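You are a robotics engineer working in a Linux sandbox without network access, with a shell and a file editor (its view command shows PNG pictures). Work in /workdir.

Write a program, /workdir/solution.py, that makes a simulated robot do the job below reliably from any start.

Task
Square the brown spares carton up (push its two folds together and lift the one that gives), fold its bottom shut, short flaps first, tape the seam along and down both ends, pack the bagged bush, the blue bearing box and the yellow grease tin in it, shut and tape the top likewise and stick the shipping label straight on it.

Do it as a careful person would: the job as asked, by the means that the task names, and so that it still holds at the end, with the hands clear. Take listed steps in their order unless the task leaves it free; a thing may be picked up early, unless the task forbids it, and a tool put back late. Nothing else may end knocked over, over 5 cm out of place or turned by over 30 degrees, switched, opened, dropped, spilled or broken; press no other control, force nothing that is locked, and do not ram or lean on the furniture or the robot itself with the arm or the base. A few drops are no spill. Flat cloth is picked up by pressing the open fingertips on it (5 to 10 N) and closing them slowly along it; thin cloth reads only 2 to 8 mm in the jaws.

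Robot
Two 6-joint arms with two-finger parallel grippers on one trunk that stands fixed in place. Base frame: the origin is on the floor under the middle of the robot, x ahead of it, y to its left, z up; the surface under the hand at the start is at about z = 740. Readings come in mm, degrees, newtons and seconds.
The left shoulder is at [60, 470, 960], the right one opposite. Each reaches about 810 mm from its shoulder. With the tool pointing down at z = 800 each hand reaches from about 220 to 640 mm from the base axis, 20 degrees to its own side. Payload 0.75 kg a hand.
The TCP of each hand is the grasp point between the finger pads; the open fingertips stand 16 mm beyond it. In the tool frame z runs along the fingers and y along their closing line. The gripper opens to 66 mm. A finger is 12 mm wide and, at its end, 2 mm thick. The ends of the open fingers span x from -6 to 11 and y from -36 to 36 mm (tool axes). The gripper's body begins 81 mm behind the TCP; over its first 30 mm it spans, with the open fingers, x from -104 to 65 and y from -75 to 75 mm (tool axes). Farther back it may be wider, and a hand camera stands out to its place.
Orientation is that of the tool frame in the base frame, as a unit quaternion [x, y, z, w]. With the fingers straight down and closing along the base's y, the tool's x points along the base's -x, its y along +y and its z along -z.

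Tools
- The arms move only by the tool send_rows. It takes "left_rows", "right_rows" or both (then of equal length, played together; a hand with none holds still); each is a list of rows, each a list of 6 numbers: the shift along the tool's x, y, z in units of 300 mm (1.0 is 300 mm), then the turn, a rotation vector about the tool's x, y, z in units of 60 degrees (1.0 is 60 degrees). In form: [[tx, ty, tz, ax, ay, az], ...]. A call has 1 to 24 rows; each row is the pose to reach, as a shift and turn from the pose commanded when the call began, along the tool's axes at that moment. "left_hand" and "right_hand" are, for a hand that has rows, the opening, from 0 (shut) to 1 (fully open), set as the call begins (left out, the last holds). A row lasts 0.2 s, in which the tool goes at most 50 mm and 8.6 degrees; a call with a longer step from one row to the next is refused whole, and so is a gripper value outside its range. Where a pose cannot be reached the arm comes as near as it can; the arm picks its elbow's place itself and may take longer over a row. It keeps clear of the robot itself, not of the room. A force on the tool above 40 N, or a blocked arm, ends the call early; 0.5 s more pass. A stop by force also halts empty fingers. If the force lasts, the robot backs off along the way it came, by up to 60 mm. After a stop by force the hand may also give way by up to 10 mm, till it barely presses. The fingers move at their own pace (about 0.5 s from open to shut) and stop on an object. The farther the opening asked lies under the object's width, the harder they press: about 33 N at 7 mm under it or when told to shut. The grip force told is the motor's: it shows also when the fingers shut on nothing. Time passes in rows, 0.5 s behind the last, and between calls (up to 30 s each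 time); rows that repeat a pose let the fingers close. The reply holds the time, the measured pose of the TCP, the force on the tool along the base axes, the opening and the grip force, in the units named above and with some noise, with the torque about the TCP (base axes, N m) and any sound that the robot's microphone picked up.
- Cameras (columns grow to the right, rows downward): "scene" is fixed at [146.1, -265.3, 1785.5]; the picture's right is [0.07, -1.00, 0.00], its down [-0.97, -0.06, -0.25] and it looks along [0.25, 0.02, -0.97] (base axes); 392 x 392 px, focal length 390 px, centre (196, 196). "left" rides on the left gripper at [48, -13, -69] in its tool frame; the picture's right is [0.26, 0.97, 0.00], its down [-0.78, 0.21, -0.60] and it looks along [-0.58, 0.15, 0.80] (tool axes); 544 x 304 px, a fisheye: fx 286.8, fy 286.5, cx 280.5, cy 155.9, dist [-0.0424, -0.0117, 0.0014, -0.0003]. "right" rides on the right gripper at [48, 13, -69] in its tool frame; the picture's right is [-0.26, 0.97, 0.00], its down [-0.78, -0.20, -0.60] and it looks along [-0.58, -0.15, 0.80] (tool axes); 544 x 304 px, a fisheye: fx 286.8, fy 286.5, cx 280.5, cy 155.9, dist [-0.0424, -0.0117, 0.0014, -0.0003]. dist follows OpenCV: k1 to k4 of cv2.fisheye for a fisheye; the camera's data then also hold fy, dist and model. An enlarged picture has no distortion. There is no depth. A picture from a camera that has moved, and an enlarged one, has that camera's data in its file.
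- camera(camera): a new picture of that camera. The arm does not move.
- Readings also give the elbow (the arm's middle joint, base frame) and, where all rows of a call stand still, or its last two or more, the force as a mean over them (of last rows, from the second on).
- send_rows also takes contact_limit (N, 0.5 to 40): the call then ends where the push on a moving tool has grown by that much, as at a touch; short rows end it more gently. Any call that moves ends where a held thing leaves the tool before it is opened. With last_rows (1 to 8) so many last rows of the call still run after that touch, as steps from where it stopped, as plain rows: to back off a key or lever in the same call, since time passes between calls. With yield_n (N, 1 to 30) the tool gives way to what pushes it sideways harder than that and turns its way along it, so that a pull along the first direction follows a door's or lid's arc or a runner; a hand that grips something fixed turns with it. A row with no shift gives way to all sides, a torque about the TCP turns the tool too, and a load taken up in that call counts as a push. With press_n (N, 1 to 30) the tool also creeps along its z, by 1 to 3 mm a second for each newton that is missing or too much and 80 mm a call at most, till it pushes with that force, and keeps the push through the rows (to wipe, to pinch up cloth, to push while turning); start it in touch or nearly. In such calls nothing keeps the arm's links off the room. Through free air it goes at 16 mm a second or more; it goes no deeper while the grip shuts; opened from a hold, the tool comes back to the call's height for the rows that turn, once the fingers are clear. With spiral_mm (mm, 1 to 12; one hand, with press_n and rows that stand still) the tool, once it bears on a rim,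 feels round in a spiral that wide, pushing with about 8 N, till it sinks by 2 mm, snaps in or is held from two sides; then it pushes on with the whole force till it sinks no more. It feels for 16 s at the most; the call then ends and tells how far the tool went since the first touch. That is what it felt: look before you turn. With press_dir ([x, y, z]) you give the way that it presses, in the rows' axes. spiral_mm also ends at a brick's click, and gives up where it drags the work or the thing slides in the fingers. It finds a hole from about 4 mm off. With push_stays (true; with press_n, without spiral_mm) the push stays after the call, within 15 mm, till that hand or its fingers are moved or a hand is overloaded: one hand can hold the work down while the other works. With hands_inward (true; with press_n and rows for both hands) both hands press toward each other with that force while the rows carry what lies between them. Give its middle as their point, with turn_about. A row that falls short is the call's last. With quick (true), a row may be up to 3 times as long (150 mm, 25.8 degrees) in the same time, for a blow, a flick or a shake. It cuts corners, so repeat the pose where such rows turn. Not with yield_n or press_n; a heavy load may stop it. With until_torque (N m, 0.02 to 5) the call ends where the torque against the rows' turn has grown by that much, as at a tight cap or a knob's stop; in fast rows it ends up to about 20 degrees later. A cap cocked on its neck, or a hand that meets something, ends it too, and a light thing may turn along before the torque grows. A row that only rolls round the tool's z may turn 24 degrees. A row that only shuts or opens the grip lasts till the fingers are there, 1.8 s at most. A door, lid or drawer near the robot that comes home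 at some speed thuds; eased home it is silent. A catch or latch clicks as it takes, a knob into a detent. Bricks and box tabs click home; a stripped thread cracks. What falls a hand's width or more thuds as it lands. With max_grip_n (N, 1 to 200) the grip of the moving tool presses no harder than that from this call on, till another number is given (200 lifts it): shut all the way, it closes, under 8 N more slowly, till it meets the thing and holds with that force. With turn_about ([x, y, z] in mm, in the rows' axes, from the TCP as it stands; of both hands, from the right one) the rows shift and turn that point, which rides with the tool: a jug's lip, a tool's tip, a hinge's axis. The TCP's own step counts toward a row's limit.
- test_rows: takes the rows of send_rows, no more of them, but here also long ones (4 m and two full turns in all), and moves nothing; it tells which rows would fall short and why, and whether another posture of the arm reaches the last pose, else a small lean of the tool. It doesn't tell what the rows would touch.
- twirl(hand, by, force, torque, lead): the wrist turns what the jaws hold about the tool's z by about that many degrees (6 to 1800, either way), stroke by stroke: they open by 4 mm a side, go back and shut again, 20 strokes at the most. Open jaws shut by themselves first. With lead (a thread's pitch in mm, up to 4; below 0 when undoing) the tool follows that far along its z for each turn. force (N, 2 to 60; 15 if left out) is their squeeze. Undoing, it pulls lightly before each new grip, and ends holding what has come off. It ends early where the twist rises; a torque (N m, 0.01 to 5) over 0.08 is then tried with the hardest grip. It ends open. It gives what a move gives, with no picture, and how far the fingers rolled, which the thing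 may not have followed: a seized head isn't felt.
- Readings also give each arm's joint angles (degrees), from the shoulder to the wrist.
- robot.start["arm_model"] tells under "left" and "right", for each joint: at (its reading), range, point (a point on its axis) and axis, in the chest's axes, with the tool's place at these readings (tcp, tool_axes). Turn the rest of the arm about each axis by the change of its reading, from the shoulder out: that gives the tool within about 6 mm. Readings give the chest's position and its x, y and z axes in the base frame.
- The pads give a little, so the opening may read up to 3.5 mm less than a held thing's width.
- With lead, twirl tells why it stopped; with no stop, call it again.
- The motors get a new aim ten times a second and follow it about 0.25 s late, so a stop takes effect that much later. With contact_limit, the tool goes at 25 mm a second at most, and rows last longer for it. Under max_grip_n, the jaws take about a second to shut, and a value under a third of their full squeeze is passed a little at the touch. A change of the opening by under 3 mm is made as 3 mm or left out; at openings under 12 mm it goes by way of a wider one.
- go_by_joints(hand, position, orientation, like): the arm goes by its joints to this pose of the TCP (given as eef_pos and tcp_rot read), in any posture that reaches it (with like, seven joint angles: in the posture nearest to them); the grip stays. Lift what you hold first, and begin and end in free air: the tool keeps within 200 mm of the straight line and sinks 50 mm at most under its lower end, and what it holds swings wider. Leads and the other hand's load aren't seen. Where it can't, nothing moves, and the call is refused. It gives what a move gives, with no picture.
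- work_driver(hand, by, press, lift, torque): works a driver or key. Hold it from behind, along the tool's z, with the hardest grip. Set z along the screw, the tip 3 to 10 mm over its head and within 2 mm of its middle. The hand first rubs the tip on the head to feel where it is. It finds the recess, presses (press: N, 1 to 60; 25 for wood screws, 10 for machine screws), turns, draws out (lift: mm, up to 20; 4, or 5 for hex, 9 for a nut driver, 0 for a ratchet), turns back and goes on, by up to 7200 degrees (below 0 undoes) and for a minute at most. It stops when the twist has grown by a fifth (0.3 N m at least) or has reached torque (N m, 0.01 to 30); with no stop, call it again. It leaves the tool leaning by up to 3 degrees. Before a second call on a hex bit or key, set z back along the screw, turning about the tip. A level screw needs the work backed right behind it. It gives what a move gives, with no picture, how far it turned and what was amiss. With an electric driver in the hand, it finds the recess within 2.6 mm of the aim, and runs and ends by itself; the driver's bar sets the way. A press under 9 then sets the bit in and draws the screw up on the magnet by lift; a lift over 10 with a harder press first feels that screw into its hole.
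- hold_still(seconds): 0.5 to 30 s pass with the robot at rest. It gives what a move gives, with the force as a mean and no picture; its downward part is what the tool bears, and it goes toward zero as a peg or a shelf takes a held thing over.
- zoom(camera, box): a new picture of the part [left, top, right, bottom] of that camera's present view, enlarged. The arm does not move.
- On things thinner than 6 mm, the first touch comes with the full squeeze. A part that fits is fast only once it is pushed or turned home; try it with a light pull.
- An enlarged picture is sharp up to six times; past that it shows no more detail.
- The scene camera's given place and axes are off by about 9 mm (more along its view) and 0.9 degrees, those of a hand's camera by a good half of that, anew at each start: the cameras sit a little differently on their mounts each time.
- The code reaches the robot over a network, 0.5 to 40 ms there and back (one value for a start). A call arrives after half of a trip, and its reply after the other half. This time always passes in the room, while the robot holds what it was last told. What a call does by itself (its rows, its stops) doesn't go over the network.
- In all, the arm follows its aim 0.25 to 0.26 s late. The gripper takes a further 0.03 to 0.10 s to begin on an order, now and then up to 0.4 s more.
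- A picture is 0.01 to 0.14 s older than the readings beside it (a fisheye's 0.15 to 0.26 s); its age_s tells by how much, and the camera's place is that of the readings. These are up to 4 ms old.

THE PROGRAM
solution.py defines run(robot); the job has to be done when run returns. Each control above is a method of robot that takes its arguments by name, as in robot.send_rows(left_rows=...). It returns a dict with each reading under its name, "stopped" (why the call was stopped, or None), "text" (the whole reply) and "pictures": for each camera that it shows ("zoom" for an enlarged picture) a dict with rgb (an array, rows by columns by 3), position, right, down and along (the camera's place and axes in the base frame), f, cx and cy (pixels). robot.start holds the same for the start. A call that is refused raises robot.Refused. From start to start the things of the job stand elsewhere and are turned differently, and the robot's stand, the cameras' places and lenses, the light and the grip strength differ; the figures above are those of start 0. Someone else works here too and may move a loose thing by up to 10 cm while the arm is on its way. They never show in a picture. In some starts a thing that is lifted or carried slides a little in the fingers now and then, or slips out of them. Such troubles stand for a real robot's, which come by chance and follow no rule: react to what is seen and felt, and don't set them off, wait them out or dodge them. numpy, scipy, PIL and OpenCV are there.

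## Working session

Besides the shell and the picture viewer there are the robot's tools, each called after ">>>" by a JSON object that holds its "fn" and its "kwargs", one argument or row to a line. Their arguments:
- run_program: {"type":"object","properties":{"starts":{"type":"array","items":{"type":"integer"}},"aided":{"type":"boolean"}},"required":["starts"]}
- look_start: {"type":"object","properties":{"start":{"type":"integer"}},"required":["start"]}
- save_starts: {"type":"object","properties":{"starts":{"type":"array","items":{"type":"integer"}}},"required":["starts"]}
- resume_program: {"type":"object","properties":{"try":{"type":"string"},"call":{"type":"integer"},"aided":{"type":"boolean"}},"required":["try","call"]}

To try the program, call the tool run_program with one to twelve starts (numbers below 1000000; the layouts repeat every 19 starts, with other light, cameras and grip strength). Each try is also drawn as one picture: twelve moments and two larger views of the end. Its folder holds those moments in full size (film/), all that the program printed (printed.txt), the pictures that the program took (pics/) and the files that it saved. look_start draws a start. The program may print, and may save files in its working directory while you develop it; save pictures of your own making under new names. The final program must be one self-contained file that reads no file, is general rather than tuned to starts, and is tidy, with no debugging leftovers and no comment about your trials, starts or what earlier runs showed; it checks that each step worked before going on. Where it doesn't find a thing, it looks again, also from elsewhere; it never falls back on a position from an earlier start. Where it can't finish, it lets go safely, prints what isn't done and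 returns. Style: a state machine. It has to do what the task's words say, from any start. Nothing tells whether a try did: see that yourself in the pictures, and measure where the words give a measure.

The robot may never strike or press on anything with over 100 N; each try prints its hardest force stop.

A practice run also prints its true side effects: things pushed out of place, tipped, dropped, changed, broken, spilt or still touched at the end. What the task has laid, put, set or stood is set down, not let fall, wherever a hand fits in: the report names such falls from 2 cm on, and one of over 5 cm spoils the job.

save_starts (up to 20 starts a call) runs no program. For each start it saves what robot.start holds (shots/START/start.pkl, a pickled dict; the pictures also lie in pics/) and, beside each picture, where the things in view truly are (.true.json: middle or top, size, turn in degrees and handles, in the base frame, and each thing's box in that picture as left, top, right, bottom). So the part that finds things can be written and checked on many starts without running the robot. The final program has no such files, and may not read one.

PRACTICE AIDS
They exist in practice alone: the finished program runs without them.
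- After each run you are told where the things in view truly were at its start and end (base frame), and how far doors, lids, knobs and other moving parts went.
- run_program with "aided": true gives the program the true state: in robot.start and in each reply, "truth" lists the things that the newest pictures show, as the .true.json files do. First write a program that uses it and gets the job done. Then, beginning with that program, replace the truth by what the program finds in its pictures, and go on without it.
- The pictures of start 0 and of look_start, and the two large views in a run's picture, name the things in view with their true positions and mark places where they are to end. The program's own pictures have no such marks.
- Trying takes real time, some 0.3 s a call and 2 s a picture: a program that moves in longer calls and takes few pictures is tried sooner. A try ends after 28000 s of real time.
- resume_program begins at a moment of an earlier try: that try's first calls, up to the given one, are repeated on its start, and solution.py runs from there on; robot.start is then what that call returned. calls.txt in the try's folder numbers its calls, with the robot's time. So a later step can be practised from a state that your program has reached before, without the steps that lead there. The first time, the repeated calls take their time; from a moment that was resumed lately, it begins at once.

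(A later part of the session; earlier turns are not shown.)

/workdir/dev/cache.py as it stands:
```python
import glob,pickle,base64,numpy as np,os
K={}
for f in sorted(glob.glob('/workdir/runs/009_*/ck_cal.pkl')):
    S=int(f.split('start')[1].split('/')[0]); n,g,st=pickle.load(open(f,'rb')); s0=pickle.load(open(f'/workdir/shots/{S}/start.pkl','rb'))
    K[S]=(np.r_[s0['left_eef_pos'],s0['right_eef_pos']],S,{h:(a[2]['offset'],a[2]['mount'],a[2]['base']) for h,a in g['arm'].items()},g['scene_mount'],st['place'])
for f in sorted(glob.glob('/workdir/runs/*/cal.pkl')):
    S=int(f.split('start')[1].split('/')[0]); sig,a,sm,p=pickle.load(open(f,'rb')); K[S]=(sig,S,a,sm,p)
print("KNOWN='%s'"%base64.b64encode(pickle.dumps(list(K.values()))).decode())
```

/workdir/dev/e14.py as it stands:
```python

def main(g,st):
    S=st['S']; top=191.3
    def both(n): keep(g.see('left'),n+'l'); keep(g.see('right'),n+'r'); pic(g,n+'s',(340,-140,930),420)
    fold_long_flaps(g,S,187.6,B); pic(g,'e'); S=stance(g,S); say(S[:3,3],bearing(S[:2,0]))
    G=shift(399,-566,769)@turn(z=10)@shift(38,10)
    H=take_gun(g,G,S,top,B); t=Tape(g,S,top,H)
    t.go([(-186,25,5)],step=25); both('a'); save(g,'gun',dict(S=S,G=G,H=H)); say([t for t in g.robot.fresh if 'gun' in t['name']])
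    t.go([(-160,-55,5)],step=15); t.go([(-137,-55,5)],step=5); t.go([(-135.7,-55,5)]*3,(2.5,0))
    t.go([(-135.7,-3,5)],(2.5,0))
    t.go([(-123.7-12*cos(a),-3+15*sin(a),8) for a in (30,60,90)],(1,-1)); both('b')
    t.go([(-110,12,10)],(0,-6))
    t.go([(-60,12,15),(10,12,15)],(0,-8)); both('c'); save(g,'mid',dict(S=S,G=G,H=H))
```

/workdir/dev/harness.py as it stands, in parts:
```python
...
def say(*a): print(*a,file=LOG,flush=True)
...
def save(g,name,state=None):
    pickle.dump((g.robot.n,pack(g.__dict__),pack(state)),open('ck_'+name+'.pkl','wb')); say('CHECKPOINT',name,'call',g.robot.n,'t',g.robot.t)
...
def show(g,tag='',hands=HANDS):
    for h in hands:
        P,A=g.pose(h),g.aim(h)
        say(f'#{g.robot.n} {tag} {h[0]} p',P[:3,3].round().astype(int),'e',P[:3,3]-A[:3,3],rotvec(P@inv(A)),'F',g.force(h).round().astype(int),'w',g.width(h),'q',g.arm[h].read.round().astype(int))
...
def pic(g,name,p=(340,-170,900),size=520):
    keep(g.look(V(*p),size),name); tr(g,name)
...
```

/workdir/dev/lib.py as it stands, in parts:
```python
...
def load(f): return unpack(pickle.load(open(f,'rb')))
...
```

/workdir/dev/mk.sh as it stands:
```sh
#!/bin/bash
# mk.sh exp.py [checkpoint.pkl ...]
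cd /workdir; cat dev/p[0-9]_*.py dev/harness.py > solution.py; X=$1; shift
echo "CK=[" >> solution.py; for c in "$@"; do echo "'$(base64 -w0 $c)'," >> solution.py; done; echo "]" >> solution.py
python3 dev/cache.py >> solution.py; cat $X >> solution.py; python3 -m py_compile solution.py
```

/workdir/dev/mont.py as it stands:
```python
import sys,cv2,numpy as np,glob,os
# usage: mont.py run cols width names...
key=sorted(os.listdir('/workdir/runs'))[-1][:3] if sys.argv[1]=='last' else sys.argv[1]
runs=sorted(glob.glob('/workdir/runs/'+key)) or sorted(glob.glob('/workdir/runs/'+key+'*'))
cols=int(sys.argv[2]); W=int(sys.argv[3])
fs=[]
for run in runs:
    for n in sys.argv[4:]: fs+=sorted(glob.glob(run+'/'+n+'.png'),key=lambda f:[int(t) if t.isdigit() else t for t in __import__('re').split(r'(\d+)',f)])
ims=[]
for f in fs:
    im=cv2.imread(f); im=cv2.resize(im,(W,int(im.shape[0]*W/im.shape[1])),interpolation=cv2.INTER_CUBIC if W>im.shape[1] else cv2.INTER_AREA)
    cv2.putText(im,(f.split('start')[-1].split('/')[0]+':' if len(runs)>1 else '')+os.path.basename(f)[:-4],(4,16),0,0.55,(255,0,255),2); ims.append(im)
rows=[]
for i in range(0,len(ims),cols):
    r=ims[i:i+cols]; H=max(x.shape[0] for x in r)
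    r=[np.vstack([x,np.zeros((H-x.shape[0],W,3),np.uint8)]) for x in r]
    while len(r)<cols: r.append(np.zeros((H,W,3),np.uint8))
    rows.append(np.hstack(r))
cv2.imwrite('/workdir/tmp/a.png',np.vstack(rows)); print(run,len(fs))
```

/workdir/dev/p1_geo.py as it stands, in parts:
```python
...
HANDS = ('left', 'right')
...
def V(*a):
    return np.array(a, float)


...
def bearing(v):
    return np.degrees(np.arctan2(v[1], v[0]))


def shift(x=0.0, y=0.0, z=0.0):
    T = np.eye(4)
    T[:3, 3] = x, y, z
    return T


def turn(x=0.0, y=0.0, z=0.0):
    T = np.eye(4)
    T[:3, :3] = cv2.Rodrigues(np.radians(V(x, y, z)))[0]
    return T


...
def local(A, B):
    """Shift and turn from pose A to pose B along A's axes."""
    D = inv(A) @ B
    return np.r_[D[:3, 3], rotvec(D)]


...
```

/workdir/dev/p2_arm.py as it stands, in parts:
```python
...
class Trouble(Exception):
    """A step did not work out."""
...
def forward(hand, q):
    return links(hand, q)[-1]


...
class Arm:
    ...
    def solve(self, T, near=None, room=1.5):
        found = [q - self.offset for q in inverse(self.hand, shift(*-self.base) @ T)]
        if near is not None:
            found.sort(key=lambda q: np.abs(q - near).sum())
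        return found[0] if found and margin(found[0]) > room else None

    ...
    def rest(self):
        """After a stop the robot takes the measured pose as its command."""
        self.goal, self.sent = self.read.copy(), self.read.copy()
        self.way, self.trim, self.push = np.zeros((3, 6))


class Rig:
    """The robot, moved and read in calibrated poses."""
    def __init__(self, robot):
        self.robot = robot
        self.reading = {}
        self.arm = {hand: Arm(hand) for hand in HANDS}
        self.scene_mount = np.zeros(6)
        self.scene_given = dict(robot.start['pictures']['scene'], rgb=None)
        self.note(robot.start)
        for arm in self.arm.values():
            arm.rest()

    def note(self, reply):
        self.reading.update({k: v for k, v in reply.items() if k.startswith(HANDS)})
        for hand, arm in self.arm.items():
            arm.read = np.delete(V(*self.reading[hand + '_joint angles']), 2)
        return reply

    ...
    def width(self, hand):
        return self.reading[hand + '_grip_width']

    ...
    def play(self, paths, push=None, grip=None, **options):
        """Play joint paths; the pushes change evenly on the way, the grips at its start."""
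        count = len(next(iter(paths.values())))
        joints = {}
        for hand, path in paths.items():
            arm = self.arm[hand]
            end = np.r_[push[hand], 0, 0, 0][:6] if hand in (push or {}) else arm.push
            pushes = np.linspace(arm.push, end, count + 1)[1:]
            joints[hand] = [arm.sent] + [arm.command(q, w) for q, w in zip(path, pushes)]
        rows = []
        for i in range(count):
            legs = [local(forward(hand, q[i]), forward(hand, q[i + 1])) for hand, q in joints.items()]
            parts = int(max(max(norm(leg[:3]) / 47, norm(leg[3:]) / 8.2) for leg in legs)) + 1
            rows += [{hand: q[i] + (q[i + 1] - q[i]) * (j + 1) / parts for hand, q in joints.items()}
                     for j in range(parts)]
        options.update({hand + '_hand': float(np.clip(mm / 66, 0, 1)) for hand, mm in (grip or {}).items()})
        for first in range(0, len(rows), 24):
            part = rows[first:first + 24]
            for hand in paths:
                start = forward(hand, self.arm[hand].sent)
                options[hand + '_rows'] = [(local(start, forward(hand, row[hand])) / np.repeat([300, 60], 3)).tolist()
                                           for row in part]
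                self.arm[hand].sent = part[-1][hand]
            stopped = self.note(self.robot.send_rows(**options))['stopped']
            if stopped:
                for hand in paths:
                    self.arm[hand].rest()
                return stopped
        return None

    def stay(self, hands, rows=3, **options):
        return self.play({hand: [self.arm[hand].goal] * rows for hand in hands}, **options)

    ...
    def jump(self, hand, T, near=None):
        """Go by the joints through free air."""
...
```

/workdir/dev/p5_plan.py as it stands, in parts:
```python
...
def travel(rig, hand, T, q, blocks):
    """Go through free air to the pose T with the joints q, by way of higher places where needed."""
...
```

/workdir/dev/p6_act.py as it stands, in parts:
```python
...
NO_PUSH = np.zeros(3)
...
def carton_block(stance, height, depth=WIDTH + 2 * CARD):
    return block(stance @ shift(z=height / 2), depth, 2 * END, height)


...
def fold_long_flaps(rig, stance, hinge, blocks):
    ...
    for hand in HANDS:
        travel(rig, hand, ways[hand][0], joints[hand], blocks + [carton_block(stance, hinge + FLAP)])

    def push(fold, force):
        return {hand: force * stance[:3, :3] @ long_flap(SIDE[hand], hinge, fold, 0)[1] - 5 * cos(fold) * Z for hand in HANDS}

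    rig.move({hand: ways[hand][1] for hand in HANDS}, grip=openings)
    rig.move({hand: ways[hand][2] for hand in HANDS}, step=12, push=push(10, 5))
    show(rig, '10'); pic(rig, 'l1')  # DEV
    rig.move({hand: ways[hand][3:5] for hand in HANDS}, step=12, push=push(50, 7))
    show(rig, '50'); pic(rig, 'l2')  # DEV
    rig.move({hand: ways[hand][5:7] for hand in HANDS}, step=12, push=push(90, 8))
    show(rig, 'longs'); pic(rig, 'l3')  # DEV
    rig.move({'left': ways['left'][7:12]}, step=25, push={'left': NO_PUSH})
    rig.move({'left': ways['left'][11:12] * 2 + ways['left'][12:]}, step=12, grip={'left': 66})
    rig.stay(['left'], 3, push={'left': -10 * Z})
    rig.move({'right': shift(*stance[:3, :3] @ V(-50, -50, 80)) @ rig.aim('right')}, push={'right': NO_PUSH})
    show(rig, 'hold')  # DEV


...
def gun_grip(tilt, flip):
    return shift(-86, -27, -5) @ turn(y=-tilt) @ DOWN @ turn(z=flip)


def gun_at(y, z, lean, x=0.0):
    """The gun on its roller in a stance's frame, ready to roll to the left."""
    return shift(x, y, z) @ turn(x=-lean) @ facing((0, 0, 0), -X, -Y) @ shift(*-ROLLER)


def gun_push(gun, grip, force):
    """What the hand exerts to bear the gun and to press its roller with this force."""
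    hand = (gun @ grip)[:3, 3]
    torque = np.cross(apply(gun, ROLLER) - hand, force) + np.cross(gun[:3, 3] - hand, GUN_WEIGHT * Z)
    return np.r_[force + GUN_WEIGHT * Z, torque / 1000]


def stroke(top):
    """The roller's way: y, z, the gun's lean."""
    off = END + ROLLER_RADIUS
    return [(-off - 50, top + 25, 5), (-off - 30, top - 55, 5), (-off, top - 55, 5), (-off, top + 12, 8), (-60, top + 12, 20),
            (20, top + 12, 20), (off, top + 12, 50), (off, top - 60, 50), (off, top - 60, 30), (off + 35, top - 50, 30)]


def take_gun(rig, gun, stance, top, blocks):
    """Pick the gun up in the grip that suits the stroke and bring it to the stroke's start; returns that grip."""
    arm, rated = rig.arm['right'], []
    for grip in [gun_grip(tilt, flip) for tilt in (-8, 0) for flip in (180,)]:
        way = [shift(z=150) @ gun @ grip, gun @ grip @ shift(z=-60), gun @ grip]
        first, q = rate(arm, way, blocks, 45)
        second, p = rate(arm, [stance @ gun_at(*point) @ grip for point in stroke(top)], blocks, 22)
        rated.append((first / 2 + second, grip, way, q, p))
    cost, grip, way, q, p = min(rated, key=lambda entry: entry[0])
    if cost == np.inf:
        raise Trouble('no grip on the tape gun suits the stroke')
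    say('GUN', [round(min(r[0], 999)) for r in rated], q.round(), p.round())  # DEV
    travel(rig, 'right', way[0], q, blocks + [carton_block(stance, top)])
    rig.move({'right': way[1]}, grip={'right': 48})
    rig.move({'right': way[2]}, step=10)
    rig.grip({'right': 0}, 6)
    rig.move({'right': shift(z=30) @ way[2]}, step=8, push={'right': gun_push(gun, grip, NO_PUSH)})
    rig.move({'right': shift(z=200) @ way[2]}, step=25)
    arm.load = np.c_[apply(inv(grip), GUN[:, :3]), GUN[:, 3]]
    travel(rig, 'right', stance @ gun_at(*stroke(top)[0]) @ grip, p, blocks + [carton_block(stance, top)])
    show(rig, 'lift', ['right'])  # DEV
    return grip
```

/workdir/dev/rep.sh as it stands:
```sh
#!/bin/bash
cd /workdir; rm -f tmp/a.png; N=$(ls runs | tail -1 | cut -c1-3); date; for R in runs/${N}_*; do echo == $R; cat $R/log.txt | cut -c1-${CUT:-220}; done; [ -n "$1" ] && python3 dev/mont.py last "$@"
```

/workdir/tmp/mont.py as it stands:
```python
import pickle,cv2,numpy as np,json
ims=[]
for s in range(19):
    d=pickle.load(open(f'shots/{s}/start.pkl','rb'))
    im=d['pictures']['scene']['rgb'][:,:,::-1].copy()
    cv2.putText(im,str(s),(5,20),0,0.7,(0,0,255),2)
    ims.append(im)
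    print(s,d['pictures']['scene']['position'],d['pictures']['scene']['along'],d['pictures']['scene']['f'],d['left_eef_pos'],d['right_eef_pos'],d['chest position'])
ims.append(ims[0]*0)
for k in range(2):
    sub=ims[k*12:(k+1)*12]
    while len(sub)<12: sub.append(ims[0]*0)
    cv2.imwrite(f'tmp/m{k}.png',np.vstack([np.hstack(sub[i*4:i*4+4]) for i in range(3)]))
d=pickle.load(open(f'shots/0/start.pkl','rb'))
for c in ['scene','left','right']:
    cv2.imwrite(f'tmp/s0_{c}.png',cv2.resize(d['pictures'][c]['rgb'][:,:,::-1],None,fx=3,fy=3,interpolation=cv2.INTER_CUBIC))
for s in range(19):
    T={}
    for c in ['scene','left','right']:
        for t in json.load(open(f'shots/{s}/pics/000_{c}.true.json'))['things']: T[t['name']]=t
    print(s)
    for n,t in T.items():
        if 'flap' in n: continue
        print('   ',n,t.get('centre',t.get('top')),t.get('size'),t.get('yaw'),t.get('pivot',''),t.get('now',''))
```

>>> {"fn": "resume_program", "kwargs": {
  "try": "034_start13",
  "call": 74,
  "aided": true
}}

```text
start 13: the program ran to its end; ended at 134 s after 22 calls; force stops 0; side effects: spares carton back bottom is still touched; spares carton front bottom is still touched; spares gun is still touched; picture: runs/037_start13/film.png
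truly, at the start (base frame, mm): brown spares carton middle [370.0, -145.0, 742.0], turned -90.0 degrees; bagged bush middle [369.0, 117.0, 760.0], turned 138.0 degrees; brown spares carton inside top [325.0, -145.0, 828.0], turned -90.0 degrees; blue bearing box middle [284.0, 238.0, 751.0], turned -159.0 degrees; yellow grease tin middle [261.0, 49.0, 755.0], turned -103.0 degrees; shipping label middle [500.0, 80.0, 815.0], turned -90.0 degrees; label feeder middle [526.0, 80.0, 777.0], turned -90.0 degrees; brown spares carton left bottom flap middle [280.0, -110.0, 749.0], turned to 0.0 degrees (shut 90.0, open 0.0); brown spares carton left wall middle [370.0, -110.0, 749.0], turned to 2.0 degrees (shut 90.0, open 0.0); brown spares carton front bottom flap middle [276.0, -145.0, 742.0], turned to 0.0 degrees (shut 90.0, open 0.0); brown spares carton left top flap middle [460.0, -110.0, 749.0], turned to 0.0 degrees (shut 90.0, open 0.0); brown spares carton back bottom flap middle [276.0, -315.0, 752.0], turned to 0.0 degrees (shut 90.0, open 0.0); brown spares carton back wall middle [370.0, -315.0, 752.0], turned to 178.0 degrees (shut 90.0, open 0.0); brown spares carton front top flap middle [464.0, -145.0, 742.0], turned to 0.0 degrees (shut 90.0, open 0.0); brown spares carton back top flap middle [464.0, -315.0, 752.0], turned to 0.0 degrees (shut 90.0, open 0.0)
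truly, at the end (base frame, mm): brown spares carton middle [280.0, -219.0, 876.0], turned -59.0 degrees; bagged bush middle [369.0, 117.0, 760.0], turned 138.0 degrees; brown spares carton inside top [354.0, -173.0, 921.0], turned -59.0 degrees; blue bearing box middle [284.0, 238.0, 751.0], turned -159.0 degrees; yellow grease tin middle [261.0, 49.0, 755.0], turned -103.0 degrees; shipping label middle [500.0, 80.0, 815.0], turned -90.0 degrees; brown spares carton left bottom flap middle [314.0, -110.0, 923.0], turned to 90.1 degrees (shut 90.0, open 0.0); brown spares carton left wall middle [293.0, -72.0, 876.0], turned to 87.7 degrees (shut 90.0, open 0.0); red tape gun middle [402.0, -569.0, 964.0], turned 10.0 degrees; brown spares carton front bottom flap middle [317.0, -196.0, 927.0], turned to 90.3 degrees (shut 90.0, open 0.0); brown spares carton back bottom flap middle [395.0, -156.0, 927.0], turned to 90.3 degrees (shut 90.0, open 0.0); brown spares carton back wall middle [432.0, -134.0, 876.0], turned to 92.3 degrees (shut 90.0, open 0.0); brown spares carton left top flap middle [293.0, -72.0, 786.0], turned to -0.0 degrees (shut 90.0, open 0.0); brown spares carton right bottom flap middle [398.0, -243.0, 923.0], turned to 90.1 degrees (shut 90.0, open 0.0); brown spares carton front top flap middle [281.0, -218.0, 783.0], turned to 0.8 degrees (shut 90.0, open 0.0); brown spares carton back top flap middle [432.0, -134.0, 783.0], turned to 0.3 degrees (shut 90.0, open 0.0)
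truly, parts that move: brown spares carton left bottom flap turns from 90 (shut) to 0 (open) degrees: 0 at the start, 0 to 90.1 on the way, 90.1 at the end; brown spares carton left wall turns from 90 (shut) to 0 (open) degrees: 2 at the start, 2 to 88.1 on the way, 87.7 at the end; brown spares carton front bottom flap turns from 90 (shut) to 0 (open) degrees: 0 at the start, -1.4 to 90.3 on the way, 90.3 at the end; brown spares carton left top flap turns from 90 (shut) to 0 (open) degrees: 0 at the start, 0 to 0 on the way, -0 at the end; brown spares carton back bottom flap turns from 90 (shut) to 0 (open) degrees: 0 at the start, 0 to 90.3 on the way, 90.3 at the end; brown spares carton back wall turns from 90 (shut) to 0 (open) degrees: 178 at the start, 91.9 to 178 on the way, 92.3 at the end; brown spares carton front top flap turns from 90 (shut) to 0 (open) degrees: 0 at the start, 0 to 1.2 on the way, 0.8 at the end; brown spares carton back top flap turns from 90 (shut) to 0 (open) degrees: 0 at the start, -0.1 to 1.2 on the way, 0.3 at the end
EXC
```

```bash
cd /workdir && CUT=200 dev/rep.sh 3 520 'l[123]' '[abc][ls]' | grep -v '^    '
```

```text
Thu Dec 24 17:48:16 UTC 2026
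== runs/037_start13
resumed 0.5
CHOSE (array([48.,  1.]), 29, array([56., 35., 49.,  3., 46., -5.])) (array([55.,  1.]), 23, array([  22.,  -10.,  116.,   53.,   87., -107.])) room 12
#79 10 l p [ 407 -120 1010] e [-8.9 -3.4 -0.9] [-0.3  0.6 -0.2] F [ 5 -4  8] w 0.0 q [60 40 52  0 38  0]
#79 10 r p [ 264 -189 1005] e [ 2.4 -1.8 -4.1] [-0.3 -0.3 -0.1] F [-4 -3  6] w 0.0 q [  26   -1  119   55   77 -115]
   TRUTH l1 carton@[ 281 -218  876] y-59.0 t90 bbf=20 btf=1 bw=92 fbf=17 ftf=-0 lbf=90 ltf=-0 lw=88 rbf=90 rw=88
#81 50 l p [ 382 -134  980] e [ 2.7  4.5 -5.9] [0.7 0.5 0.2] F [4 2 6] w 0.0 q [63 41 56 -5 34  7]
#81 50 r p [ 299 -168  976] e [ 1.  -2.2 -7.9] [-1.   0.5 -0.1] F [-5 -4  6] w 0.0 q [  27    9  112   56   75 -117]
   TRUTH l2 carton@[ 280 -219  876] y-59.0 t90 bbf=52 btf=0 bw=92 fbf=57 ftf=1 lbf=90 ltf=-0 lw=88 rbf=90 rw=88
#83 longs l p [ 361 -148  946] e [-0.6  1.2 -1.4] [ 0.6  0.2 -0.2] F [ 1 -1  9] w 0.0 q [66 43 58 -9 30 12]
#83 longs r p [ 316 -156  945] e [ 0.8 -0.8 -1.2] [-0.2 -0.1 -0.1] F [-2 -2 12] w 0.0 q [  27   16  110   58   72 -121]
   TRUTH l3 carton@[ 280 -219  876] y-59.0 t90 bbf=90 btf=-0 bw=92 fbf=90 ftf=1 lbf=90 ltf=-0 lw=88 rbf=90 rw=88
#88 hold l p [307 -93 945] e [ 2.1  3.4 -2. ] [ 0.5 -0.   0. ] F [ 1 -1 12] w 66.1 q [ 69  28  85 -21  19  26]
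#88 hold r p [ 297 -221 1026] e [-1.7  3.   0.1] [-0.4 -0.2  0.1] F [2 2 0] w 0.0 q [  19    1  112   52   85 -115]
   TRUTH e carton@[ 280 -219  876] y-59.0 t90 bbf=90 btf=0 bw=92 fbf=90 ftf=1 lbf=90 ltf=-0 lw=88 rbf=90 rw=88
[ 356.5 -176.   740. ] 31.407275874856953
GUN [44, 59] [-20.   4. 115.  -5.  67. 152.] [  4. -16. 134. -41. -46.  30.]
Traceback (most recent call last):
  File "solution.py", line 299, in jump
  File "solution.py", line 995, in call
Refused: it found no way there; nothing moved

During handling of the above exception, another exception occurred:

Traceback (most recent call last):
  File "solution.py", line 1047, in run
  File "solution.py", line 1083, in main
  File "solution.py", line 980, in take_gun
  File "solution.py", line 755, in travel
  File "solution.py", line 304, in jump
<run_path>.Trouble: the right arm has no free way: it found no way there; nothing moved

/workdir/runs/037_start13 3
```

View /workdir/tmp/a.png

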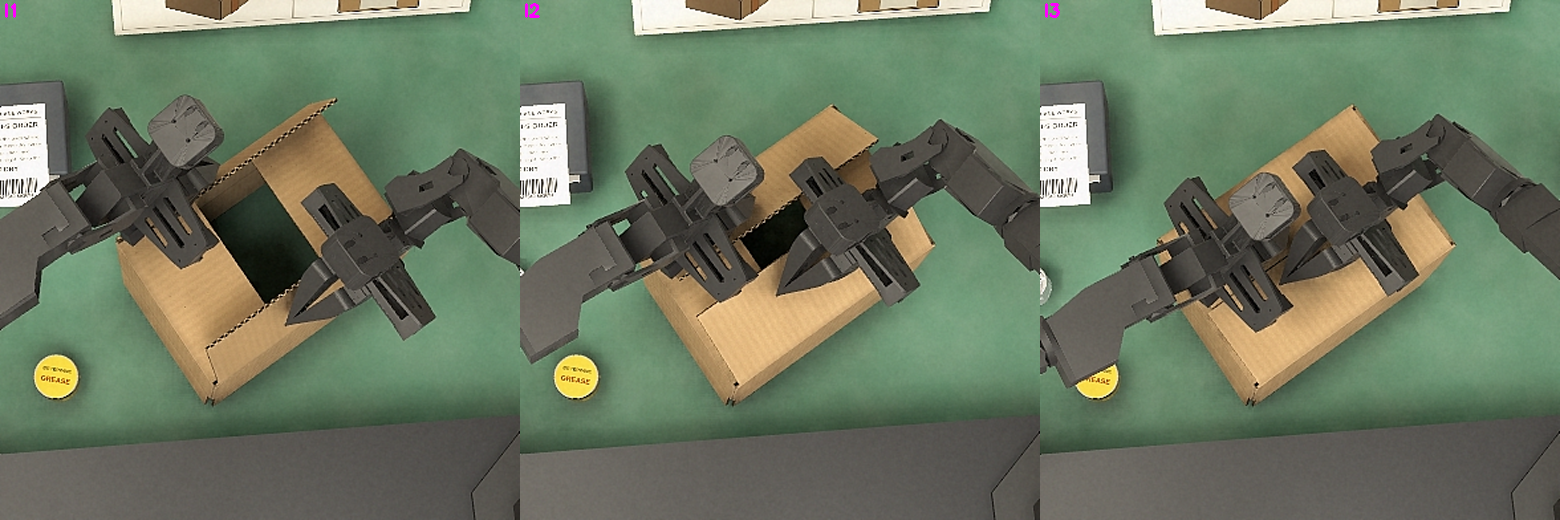

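```bash
cd /workdir && cat > dev/e15.py <<'E'
def main(g,st):
    g=Rig.__new__(Rig) if 0 else g
    S=shift(356.5,-176,740)@turn(z=31.4); top=191.3; H=gun_grip(-8,180); arm=g.arm['right']
    for h in HANDS: g.arm[h].rest()
    say(arm.read,g.width('right'))
    Ts=[S@gun_at(*p)@H for p in stroke(top)]
    def test(T):
        cur=forward('right',arm.sent); q=arm.solve(T,V(4,-16,134,-41,-46,30)); d=local(cur,forward('right',q))/np.repeat([300,60],3)
        r=g.robot.test_rows(right_rows=[d.tolist()]); say(q.round(),r['text'][:700])
    for T in Ts[:3]+Ts[5:7]: test(T)
    for T in (Ts[0],shift(30,30,0)@Ts[0],shift(z=-60)@Ts[0],Ts[1]):
        try: g.jump('right',T,V(4,-16,134,-41,-46,30)); say('ok',arm.read); break
        except Trouble as e: say(e)
E
dev/mk.sh dev/e15.py runs/034_start13/ck_shorts.pkl; tail -3 runs/037_start13/calls.txt
```

```text
93 130.4 s send_rows
94 131.8 s send_rows
95 133.7 s send_rows
```

>>> {"fn": "resume_program", "kwargs": {
  "try": "037_start13",
  "call": 95,
  "aided": true
}}

```text
start 13: the program ran to its end; ended at 134 s after 9 calls; force stops 0; side effects: spares carton back bottom is still touched; spares carton front bottom is still touched; spares gun is still touched; picture: runs/038_start13/film.png
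truly, at the start (base frame, mm): brown spares carton middle [370.0, -145.0, 742.0], turned -90.0 degrees; bagged bush middle [369.0, 117.0, 760.0], turned 138.0 degrees; brown spares carton inside top [325.0, -145.0, 828.0], turned -90.0 degrees; blue bearing box middle [284.0, 238.0, 751.0], turned -159.0 degrees; yellow grease tin middle [261.0, 49.0, 755.0], turned -103.0 degrees; shipping label middle [500.0, 80.0, 815.0], turned -90.0 degrees; label feeder middle [526.0, 80.0, 777.0], turned -90.0 degrees; brown spares carton left bottom flap middle [280.0, -110.0, 749.0], turned to 0.0 degrees (shut 90.0, open 0.0); brown spares carton left wall middle [370.0, -110.0, 749.0], turned to 2.0 degrees (shut 90.0, open 0.0); brown spares carton front bottom flap middle [276.0, -145.0, 742.0], turned to 0.0 degrees (shut 90.0, open 0.0); brown spares carton left top flap middle [460.0, -110.0, 749.0], turned to 0.0 degrees (shut 90.0, open 0.0); brown spares carton back bottom flap middle [276.0, -315.0, 752.0], turned to 0.0 degrees (shut 90.0, open 0.0); brown spares carton back wall middle [370.0, -315.0, 752.0], turned to 178.0 degrees (shut 90.0, open 0.0); brown spares carton front top flap middle [464.0, -145.0, 742.0], turned to 0.0 degrees (shut 90.0, open 0.0); brown spares carton back top flap middle [464.0, -315.0, 752.0], turned to 0.0 degrees (shut 90.0, open 0.0)
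truly, at the end (base frame, mm): brown spares carton middle [280.0, -219.0, 876.0], turned -59.0 degrees; bagged bush middle [369.0, 117.0, 760.0], turned 138.0 degrees; brown spares carton inside top [354.0, -173.0, 921.0], turned -59.0 degrees; blue bearing box middle [284.0, 238.0, 751.0], turned -159.0 degrees; yellow grease tin middle [261.0, 49.0, 755.0], turned -103.0 degrees; shipping label middle [500.0, 80.0, 815.0], turned -90.0 degrees; brown spares carton left bottom flap middle [314.0, -110.0, 923.0], turned to 90.1 degrees (shut 90.0, open 0.0); brown spares carton left wall middle [293.0, -72.0, 876.0], turned to 87.7 degrees (shut 90.0, open 0.0); red tape gun middle [402.0, -569.0, 964.0], turned 10.0 degrees; brown spares carton front bottom flap middle [317.0, -196.0, 927.0], turned to 90.3 degrees (shut 90.0, open 0.0); brown spares carton back bottom flap middle [395.0, -156.0, 927.0], turned to 90.3 degrees (shut 90.0, open 0.0); brown spares carton back wall middle [432.0, -134.0, 876.0], turned to 92.3 degrees (shut 90.0, open 0.0); brown spares carton left top flap middle [293.0, -72.0, 786.0], turned to -0.0 degrees (shut 90.0, open 0.0); brown spares carton right bottom flap middle [398.0, -243.0, 923.0], turned to 90.1 degrees (shut 90.0, open 0.0); brown spares carton front top flap middle [281.0, -218.0, 783.0], turned to 0.8 degrees (shut 90.0, open 0.0); brown spares carton back top flap middle [432.0, -134.0, 783.0], turned to 0.3 degrees (shut 90.0, open 0.0)
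truly, parts that move: brown spares carton left bottom flap turns from 90 (shut) to 0 (open) degrees: 0 at the start, 0 to 90.1 on the way, 90.1 at the end; brown spares carton left wall turns from 90 (shut) to 0 (open) degrees: 2 at the start, 2 to 88.1 on the way, 87.7 at the end; brown spares carton front bottom flap turns from 90 (shut) to 0 (open) degrees: 0 at the start, -1.4 to 90.3 on the way, 90.3 at the end; brown spares carton left top flap turns from 90 (shut) to 0 (open) degrees: 0 at the start, 0 to 0 on the way, -0 at the end; brown spares carton back bottom flap turns from 90 (shut) to 0 (open) degrees: 0 at the start, 0 to 90.3 on the way, 90.3 at the end; brown spares carton back wall turns from 90 (shut) to 0 (open) degrees: 178 at the start, 91.9 to 178 on the way, 92.3 at the end; brown spares carton front top flap turns from 90 (shut) to 0 (open) degrees: 0 at the start, 0 to 1.2 on the way, 0.8 at the end; brown spares carton back top flap turns from 90 (shut) to 0 (open) degrees: 0 at the start, -0.1 to 1.2 on the way, 0.3 at the end
```

```bash
cd /workdir && CUT=800 dev/rep.sh
```

```text
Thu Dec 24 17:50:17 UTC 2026
== runs/038_start13
resumed 672.9
[-20.2  -0.1 109.4  -4.6  76.5 151.3] 21.6
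[  4. -16. 134. -41. -46.  30.] right hand would fall short: row 1 (row 1: joint 6 at its end (1 is at the shoulder); short by 235.0 mm and 113.0 degrees; another posture of the arm reaches the last pose)
[  9.  -5. 144. -28. -61.  13.] right hand would fall short: row 1 (row 1: joint 6 at its end (1 is at the shoulder); short by 210.0 mm and 111.0 degrees; another posture of the arm reaches the last pose)
[ 16.  -7. 145. -20. -59.   8.] right hand would fall short: row 1 (row 1: joint 6 at its end (1 is at the shoulder); short by 224.0 mm and 111.0 degrees; another posture of the arm reaches the last pose)
[ 65. -11. 133.  41. -50. -55.] right hand would fall short: row 1 (row 1: joint 6 at its end (1 is at the shoulder); short by 359.0 mm and 108.0 degrees; another posture of the arm reaches the last pose)
[  89.   17.  105. -118.   60.   81.] right hand would fall short: row 1 (row 1: joint 6 at its end (1 is at the shoulder); short by 491.0 mm and 95.0 degrees; no clear posture reaches the last pose from here)
the right arm has no free way: it found no way there; nothing moved
the right arm has no free way: it found no way there; nothing moved
the right arm has no free way: it found no way there; nothing moved
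the right arm has no free way: it found no way there; nothing moved
```

```bash
cd /workdir && cat > dev/e15.py <<'E'
def main(g,st):
    S=shift(356.5,-176,740)@turn(z=31.4); top=191.3; H=gun_grip(-8,180); arm=g.arm['right']
    for h in HANDS: g.arm[h].rest()
    q0=arm.read.copy(); q1=V(4,-16,134,-41,-46,30)
    for t in (0.03,0.2,0.4,0.55,0.7,0.85,1):
        q=q0+(q1-q0)*t; T=shift(*arm.base)@forward('right',q+arm.offset)
        try: g.jump('right',T,q); say(t,'ok',arm.read,T[:3,3],g.width('right'),g.robot.t)
        except Trouble as e: say(t,e)
E
dev/mk.sh dev/e15.py runs/034_start13/ck_shorts.pkl
```

```text
(no output)
```

>>> {"fn": "resume_program", "kwargs": {
  "try": "037_start13",
  "call": 95
}}

```text
start 13: the program ran to its end; ended at 141 s after 7 calls; force stops 0; side effects: spares carton back bottom is still touched; spares carton front bottom is still touched; picture: runs/039_start13/film.png
truly, at the start (base frame, mm): brown spares carton middle [370.0, -145.0, 742.0], turned -90.0 degrees; bagged bush middle [369.0, 117.0, 760.0], turned 138.0 degrees; brown spares carton inside top [325.0, -145.0, 828.0], turned -90.0 degrees; blue bearing box middle [284.0, 238.0, 751.0], turned -159.0 degrees; yellow grease tin middle [261.0, 49.0, 755.0], turned -103.0 degrees; shipping label middle [500.0, 80.0, 815.0], turned -90.0 degrees; label feeder middle [526.0, 80.0, 777.0], turned -90.0 degrees; brown spares carton left bottom flap middle [280.0, -110.0, 749.0], turned to 0.0 degrees (shut 90.0, open 0.0); brown spares carton left wall middle [370.0, -110.0, 749.0], turned to 2.0 degrees (shut 90.0, open 0.0); brown spares carton front bottom flap middle [276.0, -145.0, 742.0], turned to 0.0 degrees (shut 90.0, open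 0.0); brown spares carton left top flap middle [460.0, -110.0, 749.0], turned to 0.0 degrees (shut 90.0, open 0.0); brown spares carton back bottom flap middle [276.0, -315.0, 752.0], turned to 0.0 degrees (shut 90.0, open 0.0); brown spares carton back wall middle [370.0, -315.0, 752.0], turned to 178.0 degrees (shut 90.0, open 0.0); brown spares carton front top flap middle [464.0, -145.0, 742.0], turned to 0.0 degrees (shut 90.0, open 0.0); brown spares carton back top flap middle [464.0, -315.0, 752.0], turned to 0.0 degrees (shut 90.0, open 0.0)
truly, at the end (base frame, mm): brown spares carton middle [280.0, -219.0, 876.0], turned -59.0 degrees; bagged bush middle [369.0, 117.0, 760.0], turned 138.0 degrees; brown spares carton inside top [354.0, -173.0, 921.0], turned -59.0 degrees; blue bearing box middle [284.0, 238.0, 751.0], turned -159.0 degrees; yellow grease tin middle [261.0, 49.0, 755.0], turned -103.0 degrees; shipping label middle [500.0, 80.0, 815.0], turned -90.0 degrees; brown spares carton left bottom flap middle [314.0, -110.0, 923.0], turned to 90.1 degrees (shut 90.0, open 0.0); brown spares carton left wall middle [293.0, -72.0, 876.0], turned to 87.7 degrees (shut 90.0, open 0.0); brown spares carton front bottom flap middle [317.0, -196.0, 931.0], turned to 84.9 degrees (shut 90.0, open 0.0); brown spares carton back bottom flap middle [395.0, -156.0, 931.0], turned to 84.8 degrees (shut 90.0, open 0.0); brown spares carton back wall middle [432.0, -134.0, 876.0], turned to 92.3 degrees (shut 90.0, open 0.0); brown spares carton left top flap middle [293.0, -72.0, 787.0], turned to -0.0 degrees (shut 90.0, open 0.0); brown spares carton right bottom flap middle [398.0, -243.0, 923.0], turned to 90.1 degrees (shut 90.0, open 0.0); brown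 spares carton front top flap middle [281.0, -218.0, 783.0], turned to 0.8 degrees (shut 90.0, open 0.0); label feeder middle [526.0, 80.0, 777.0], turned -90.0 degrees; carton leaflet middle [759.0, -250.0, 873.0], turned -90.0 degrees
truly, parts that move: brown spares carton left bottom flap turns from 90 (shut) to 0 (open) degrees: 0 at the start, 0 to 90.1 on the way, 90.1 at the end; brown spares carton left wall turns from 90 (shut) to 0 (open) degrees: 2 at the start, 2 to 87.7 on the way, 87.7 at the end; brown spares carton front bottom flap turns from 90 (shut) to 0 (open) degrees: 0 at the start, 0 to 90.3 on the way, 84.9 at the end; brown spares carton left top flap turns from 90 (shut) to 0 (open) degrees: 0 at the start, 0 to 0 on the way, -0 at the end; brown spares carton back bottom flap turns from 90 (shut) to 0 (open) degrees: 0 at the start, 0 to 90.3 on the way, 84.8 at the end; brown spares carton back wall turns from 90 (shut) to 0 (open) degrees: 178 at the start, 92.3 to 178 on the way, 92.3 at the end; brown spares carton front top flap turns from 90 (shut) to 0 (open) degrees: 0 at the start, 0 to 0.8 on the way, 0.8 at the end; brown spares carton back top flap turns from 90 (shut) to 0 (open) degrees: 0 at the start, 0 to 0 on the way, 0 at the end
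```

```bash
cd /workdir && CUT=300 dev/rep.sh
```

```text
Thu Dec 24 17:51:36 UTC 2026
== runs/039_start13
resumed 672.9
0.03 ok [-19.7  -0.2 110.3  -5.7  73.2 147.4] [ 363.6 -593.8  961.7] 21.6 134.5
0.2 ok [-15.4  -3.2 114.2 -11.6  52.4 126.8] [ 416.7 -599.   966.3] 23.5 135.6
  STOP #77 stopped (right hand): the held thing left the tool; the commanded pose is now the measured one
0.4 the right arm was stopped: stopped (right hand): the held thing left the tool; the commanded pose is now the measured one
0.55 ok [ -6.7  -9.  122.7 -27.    9.5  87.2] [ 507.8 -537.8 1034. ] 0.0 137.8
0.7 ok [ -3.1 -11.4 126.3 -29.1  -8.7  65.3] [ 520.1 -481.7 1075.5] 0.0 138.9
0.85 ok [  0.1 -13.8 130.2 -35.8 -27.7  48.4] [ 507.2 -415.8 1116.7] 0.0 140.0
1 ok [  4.  -16.5 133.7 -41.3 -45.2  30.2] [ 467.  -349.9 1153.3] 0.0 141.1
```

```bash
cd /workdir && python3 - <<'E'
import cv2
im=cv2.imread('runs/039_start13/film.png'); print(im.shape)
E
cat runs/039_start13/printed.txt | tail -5; ls runs/039_start13/pics | tail
```

```text
(1000, 1280, 3)ls: cannot access 'runs/039_start13/pics': No such file or directory
```

View /workdir/runs/039_start13/film.png

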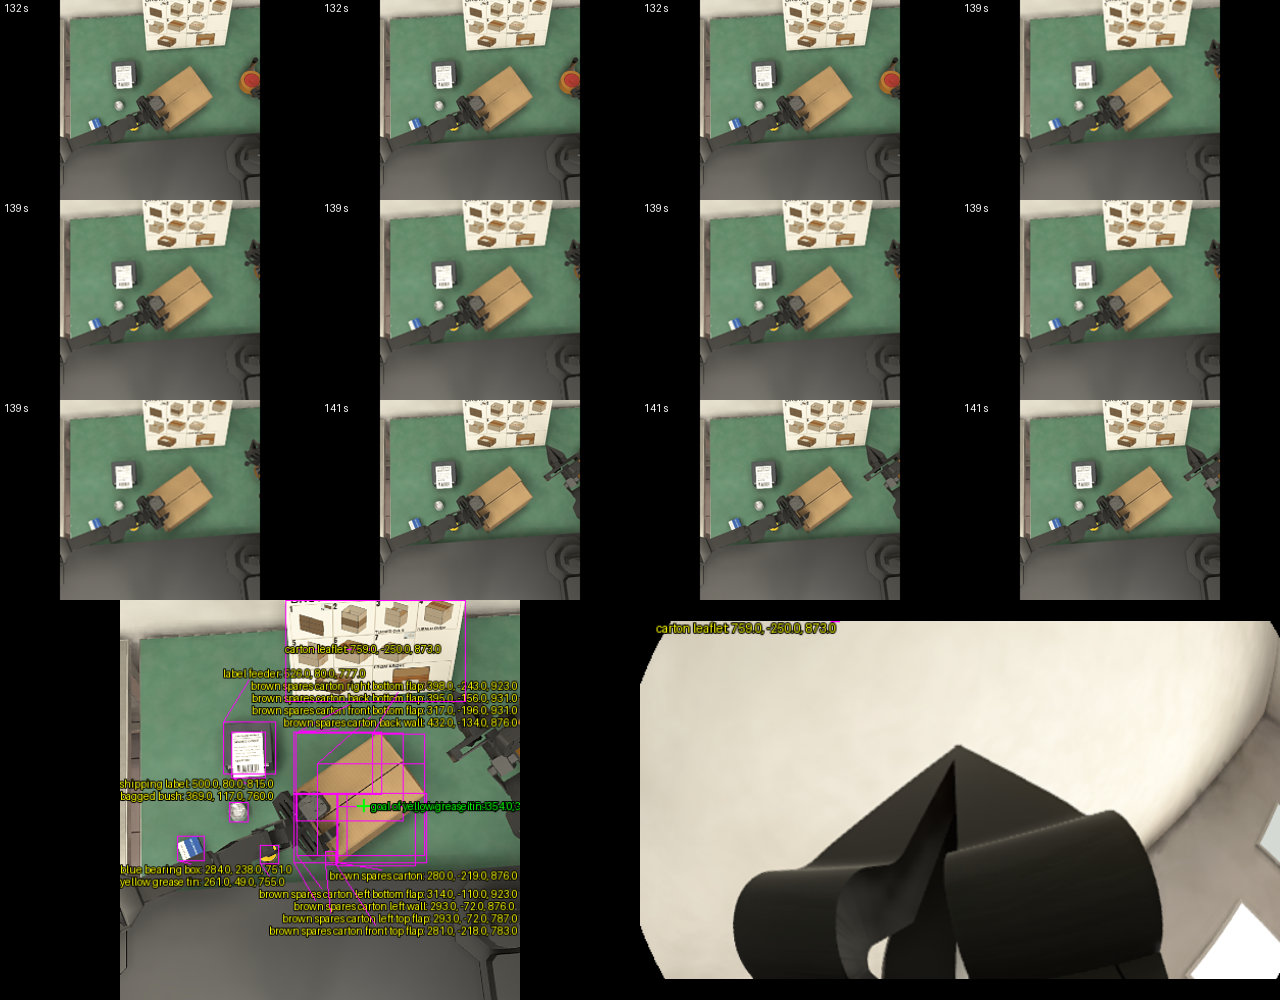

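```bash
cd /workdir && python3 - <<'E'
import json
t=[t for t in json.load(open('shots/7/pics/000_scene.true.json'))['things']+json.load(open('shots/7/pics/000_right.true.json'))['things'] if 'gun' in t['name']]; print(t)
p=open('dev/p2_arm.py').read()
p=p.replace("""            if stopped:
                for hand in paths:
                    self.arm[hand].rest()
                return stopped""","""            if stopped:
                self.rest()
                return stopped""")
p=p.replace("""            arm.rest()
            raise Trouble(f'the {hand} arm was stopped""","""            self.rest()
            raise Trouble(f'the {hand} arm was stopped""")
p=p.replace("""        self.note(robot.start)
        for arm in self.arm.values():
            arm.rest()
""","""        self.note(robot.start)
        self.rest()

    def rest(self):
        for arm in self.arm.values():
            arm.rest()
""")
p=p.replace("""    def stay(self,""","""    def glide(self, hand, q, step=5, **options):
        \"\"\"Go by the joints, gently.\"\"\"
        here = self.arm[hand].goal
        return self.play({hand: np.linspace(here, q, int(np.abs((q - here) * V(1.5, 1.5, 1.5, 1, 1, 1)).max() / step) + 2)[1:]}, **options)

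    def stay(self,""")
open('dev/p2_arm.py','w').write(p)
p=open('dev/p6_act.py').read()
p=p.replace("for tilt in (-8, 0) for","for tilt in (35, 45) for").replace("shift(-86, -27, -5)","shift(-74, -27, -7)")
p=p.replace("""    travel(rig, 'right', stance @ gun_at(*stroke(top)[0]) @ grip, p, blocks + [carton_block(stance, top)])
""","""    start = stance @ gun_at(*stroke(top)[0])
    show(rig, 'lift', ['right']); pic(rig, 'k1', (400, -500, 950))  # DEV
    rig.glide('right', p, push={'right': gun_push(start, grip, NO_PUSH)})
""")
p=p.replace("    show(rig, '10'); pic(rig, 'l1')  # DEV\n","").replace("    show(rig, '50'); pic(rig, 'l2')  # DEV\n","").replace("show(rig, 'longs'); pic(rig, 'l3')","show(rig, 'longs')")
open('dev/p6_act.py','w').write(p)
e=open('dev/e14.py').read().replace("say(S[:3,3],bearing(S[:2,0]))","say(S[:3,3],bearing(S[:2,0])); save(g,'longs',dict(S=S))")
open('dev/e14.py','w').write(e)
E
dev/mk.sh dev/e14.py runs/034_start13/ck_shorts.pkl && python3 dev/dry.py 13
```

```text
[{'name': 'red tape gun', 'centre': [449.0, -566.0, 769.0], 'size': [307.0, 125.0, 58.0], 'yaw': 10.0, 'tilt': 0, 'foot_top_z': [740.0, 798.0], 'handles': [[360.0, -599.0, 769.0]], 'box': [324, 86, 392, 204]}, {'name': 'red tape gun', 'centre': [449.0, -566.0, 769.0], 'size': [307.0, 125.0, 58.0], 'yaw': 10.0, 'tilt': 0, 'foot_top_z': [740.0, 798.0], 'handles': [[360.0, -599.0, 769.0]], 'box': [37, 70, 148, 236]}]
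resumed 0.0
CHOSE (array([48.,  1.]), 29, array([56., 35., 49.,  3., 46., -5.])) (array([55.,  1.]), 23, array([  22.,  -10.,  116.,   53.,   87., -107.])) room 12
no truth
[ 353.5 -177.5  740. ] 30.883058304430424
CHECKPOINT longs call 86 t 19.300000000000004
GUN [98, 999] [-36. -10. 139.  46.  33.  99.] [ 10. -18. 111.  24.  35. -36.]
CHECKPOINT gun call 99 t 37.20000000000001
[]
CHECKPOINT mid call 112 t 49.90000000000001
t 50 calls 38
```

>>> {"fn": "resume_program", "kwargs": {
  "try": "034_start13",
  "call": 74,
  "aided": true
}}

```text
start 13: the program ran to its end; ended at 155 s after 38 calls; force stops 0; side effects: spares carton back bottom is still touched; spares carton front bottom is still touched; picture: runs/040_start13/film.png
truly, at the start (base frame, mm): brown spares carton middle [370.0, -145.0, 742.0], turned -90.0 degrees; bagged bush middle [369.0, 117.0, 760.0], turned 138.0 degrees; brown spares carton inside top [325.0, -145.0, 828.0], turned -90.0 degrees; blue bearing box middle [284.0, 238.0, 751.0], turned -159.0 degrees; yellow grease tin middle [261.0, 49.0, 755.0], turned -103.0 degrees; shipping label middle [500.0, 80.0, 815.0], turned -90.0 degrees; label feeder middle [526.0, 80.0, 777.0], turned -90.0 degrees; brown spares carton left bottom flap middle [280.0, -110.0, 749.0], turned to 0.0 degrees (shut 90.0, open 0.0); brown spares carton left wall middle [370.0, -110.0, 749.0], turned to 2.0 degrees (shut 90.0, open 0.0); brown spares carton front bottom flap middle [276.0, -145.0, 742.0], turned to 0.0 degrees (shut 90.0, open 0.0); brown spares carton left top flap middle [460.0, -110.0, 749.0], turned to 0.0 degrees (shut 90.0, open 0.0); brown spares carton back bottom flap middle [276.0, -315.0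, 752.0], turned to 0.0 degrees (shut 90.0, open 0.0); brown spares carton back wall middle [370.0, -315.0, 752.0], turned to 178.0 degrees (shut 90.0, open 0.0); brown spares carton front top flap middle [464.0, -145.0, 742.0], turned to 0.0 degrees (shut 90.0, open 0.0); brown spares carton back top flap middle [464.0, -315.0, 752.0], turned to 0.0 degrees (shut 90.0, open 0.0)
truly, at the end (base frame, mm): brown spares carton middle [278.0, -216.0, 876.0], turned -58.0 degrees; bagged bush middle [369.0, 117.0, 760.0], turned 138.0 degrees; brown spares carton inside top [351.0, -170.0, 921.0], turned -58.0 degrees; blue bearing box middle [284.0, 238.0, 751.0], turned -159.0 degrees; yellow grease tin middle [261.0, 49.0, 755.0], turned -103.0 degrees; shipping label middle [500.0, 80.0, 815.0], turned -90.0 degrees; brown spares carton left bottom flap middle [310.0, -107.0, 923.0], turned to 90.0 degrees (shut 90.0, open 0.0); brown spares carton left wall middle [289.0, -69.0, 876.0], turned to 87.7 degrees (shut 90.0, open 0.0); brown spares carton front bottom flap middle [314.0, -193.0, 932.0], turned to 83.1 degrees (shut 90.0, open 0.0); brown spares carton back bottom flap middle [392.0, -152.0, 933.0], turned to 82.2 degrees (shut 90.0, open 0.0); brown spares carton back wall middle [428.0, -130.0, 876.0], turned to 92.3 degrees (shut 90.0, open 0.0); brown spares carton right bottom flap middle [396.0, -239.0, 923.0], turned to 89.6 degrees (shut 90.0, open 0.0); brown spares carton left top flap middle [289.0, -69.0, 787.0], turned to 0.0 degrees (shut 90.0, open 0.0); brown spares carton front top flap middle [279.0, -215.0, 783.0], turned to 1.3 degrees (shut 90.0, open 0.0); brown spares carton right wall middle [418.0, -276.0, 876.0], turned to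 87.7 degrees (shut 90.0, open 0.0); label feeder middle [526.0, 80.0, 777.0], turned -90.0 degrees
truly, parts that move: brown spares carton left bottom flap turns from 90 (shut) to 0 (open) degrees: 0 at the start, 0 to 90 on the way, 90 at the end; brown spares carton left wall turns from 90 (shut) to 0 (open) degrees: 2 at the start, 2 to 88.1 on the way, 87.7 at the end; brown spares carton front bottom flap turns from 90 (shut) to 0 (open) degrees: 0 at the start, -1.4 to 90.3 on the way, 83.1 at the end; brown spares carton left top flap turns from 90 (shut) to 0 (open) degrees: 0 at the start, 0 to 0 on the way, 0 at the end; brown spares carton back bottom flap turns from 90 (shut) to 0 (open) degrees: 0 at the start, 0 to 90.3 on the way, 82.2 at the end; brown spares carton back wall turns from 90 (shut) to 0 (open) degrees: 178 at the start, 91.9 to 178 on the way, 92.3 at the end; brown spares carton front top flap turns from 90 (shut) to 0 (open) degrees: 0 at the start, 0 to 2.5 on the way, 1.3 at the end; brown spares carton back top flap turns from 90 (shut) to 0 (open) degrees: 0 at the start, -1.1 to 1.4 on the way, 0 at the end
```

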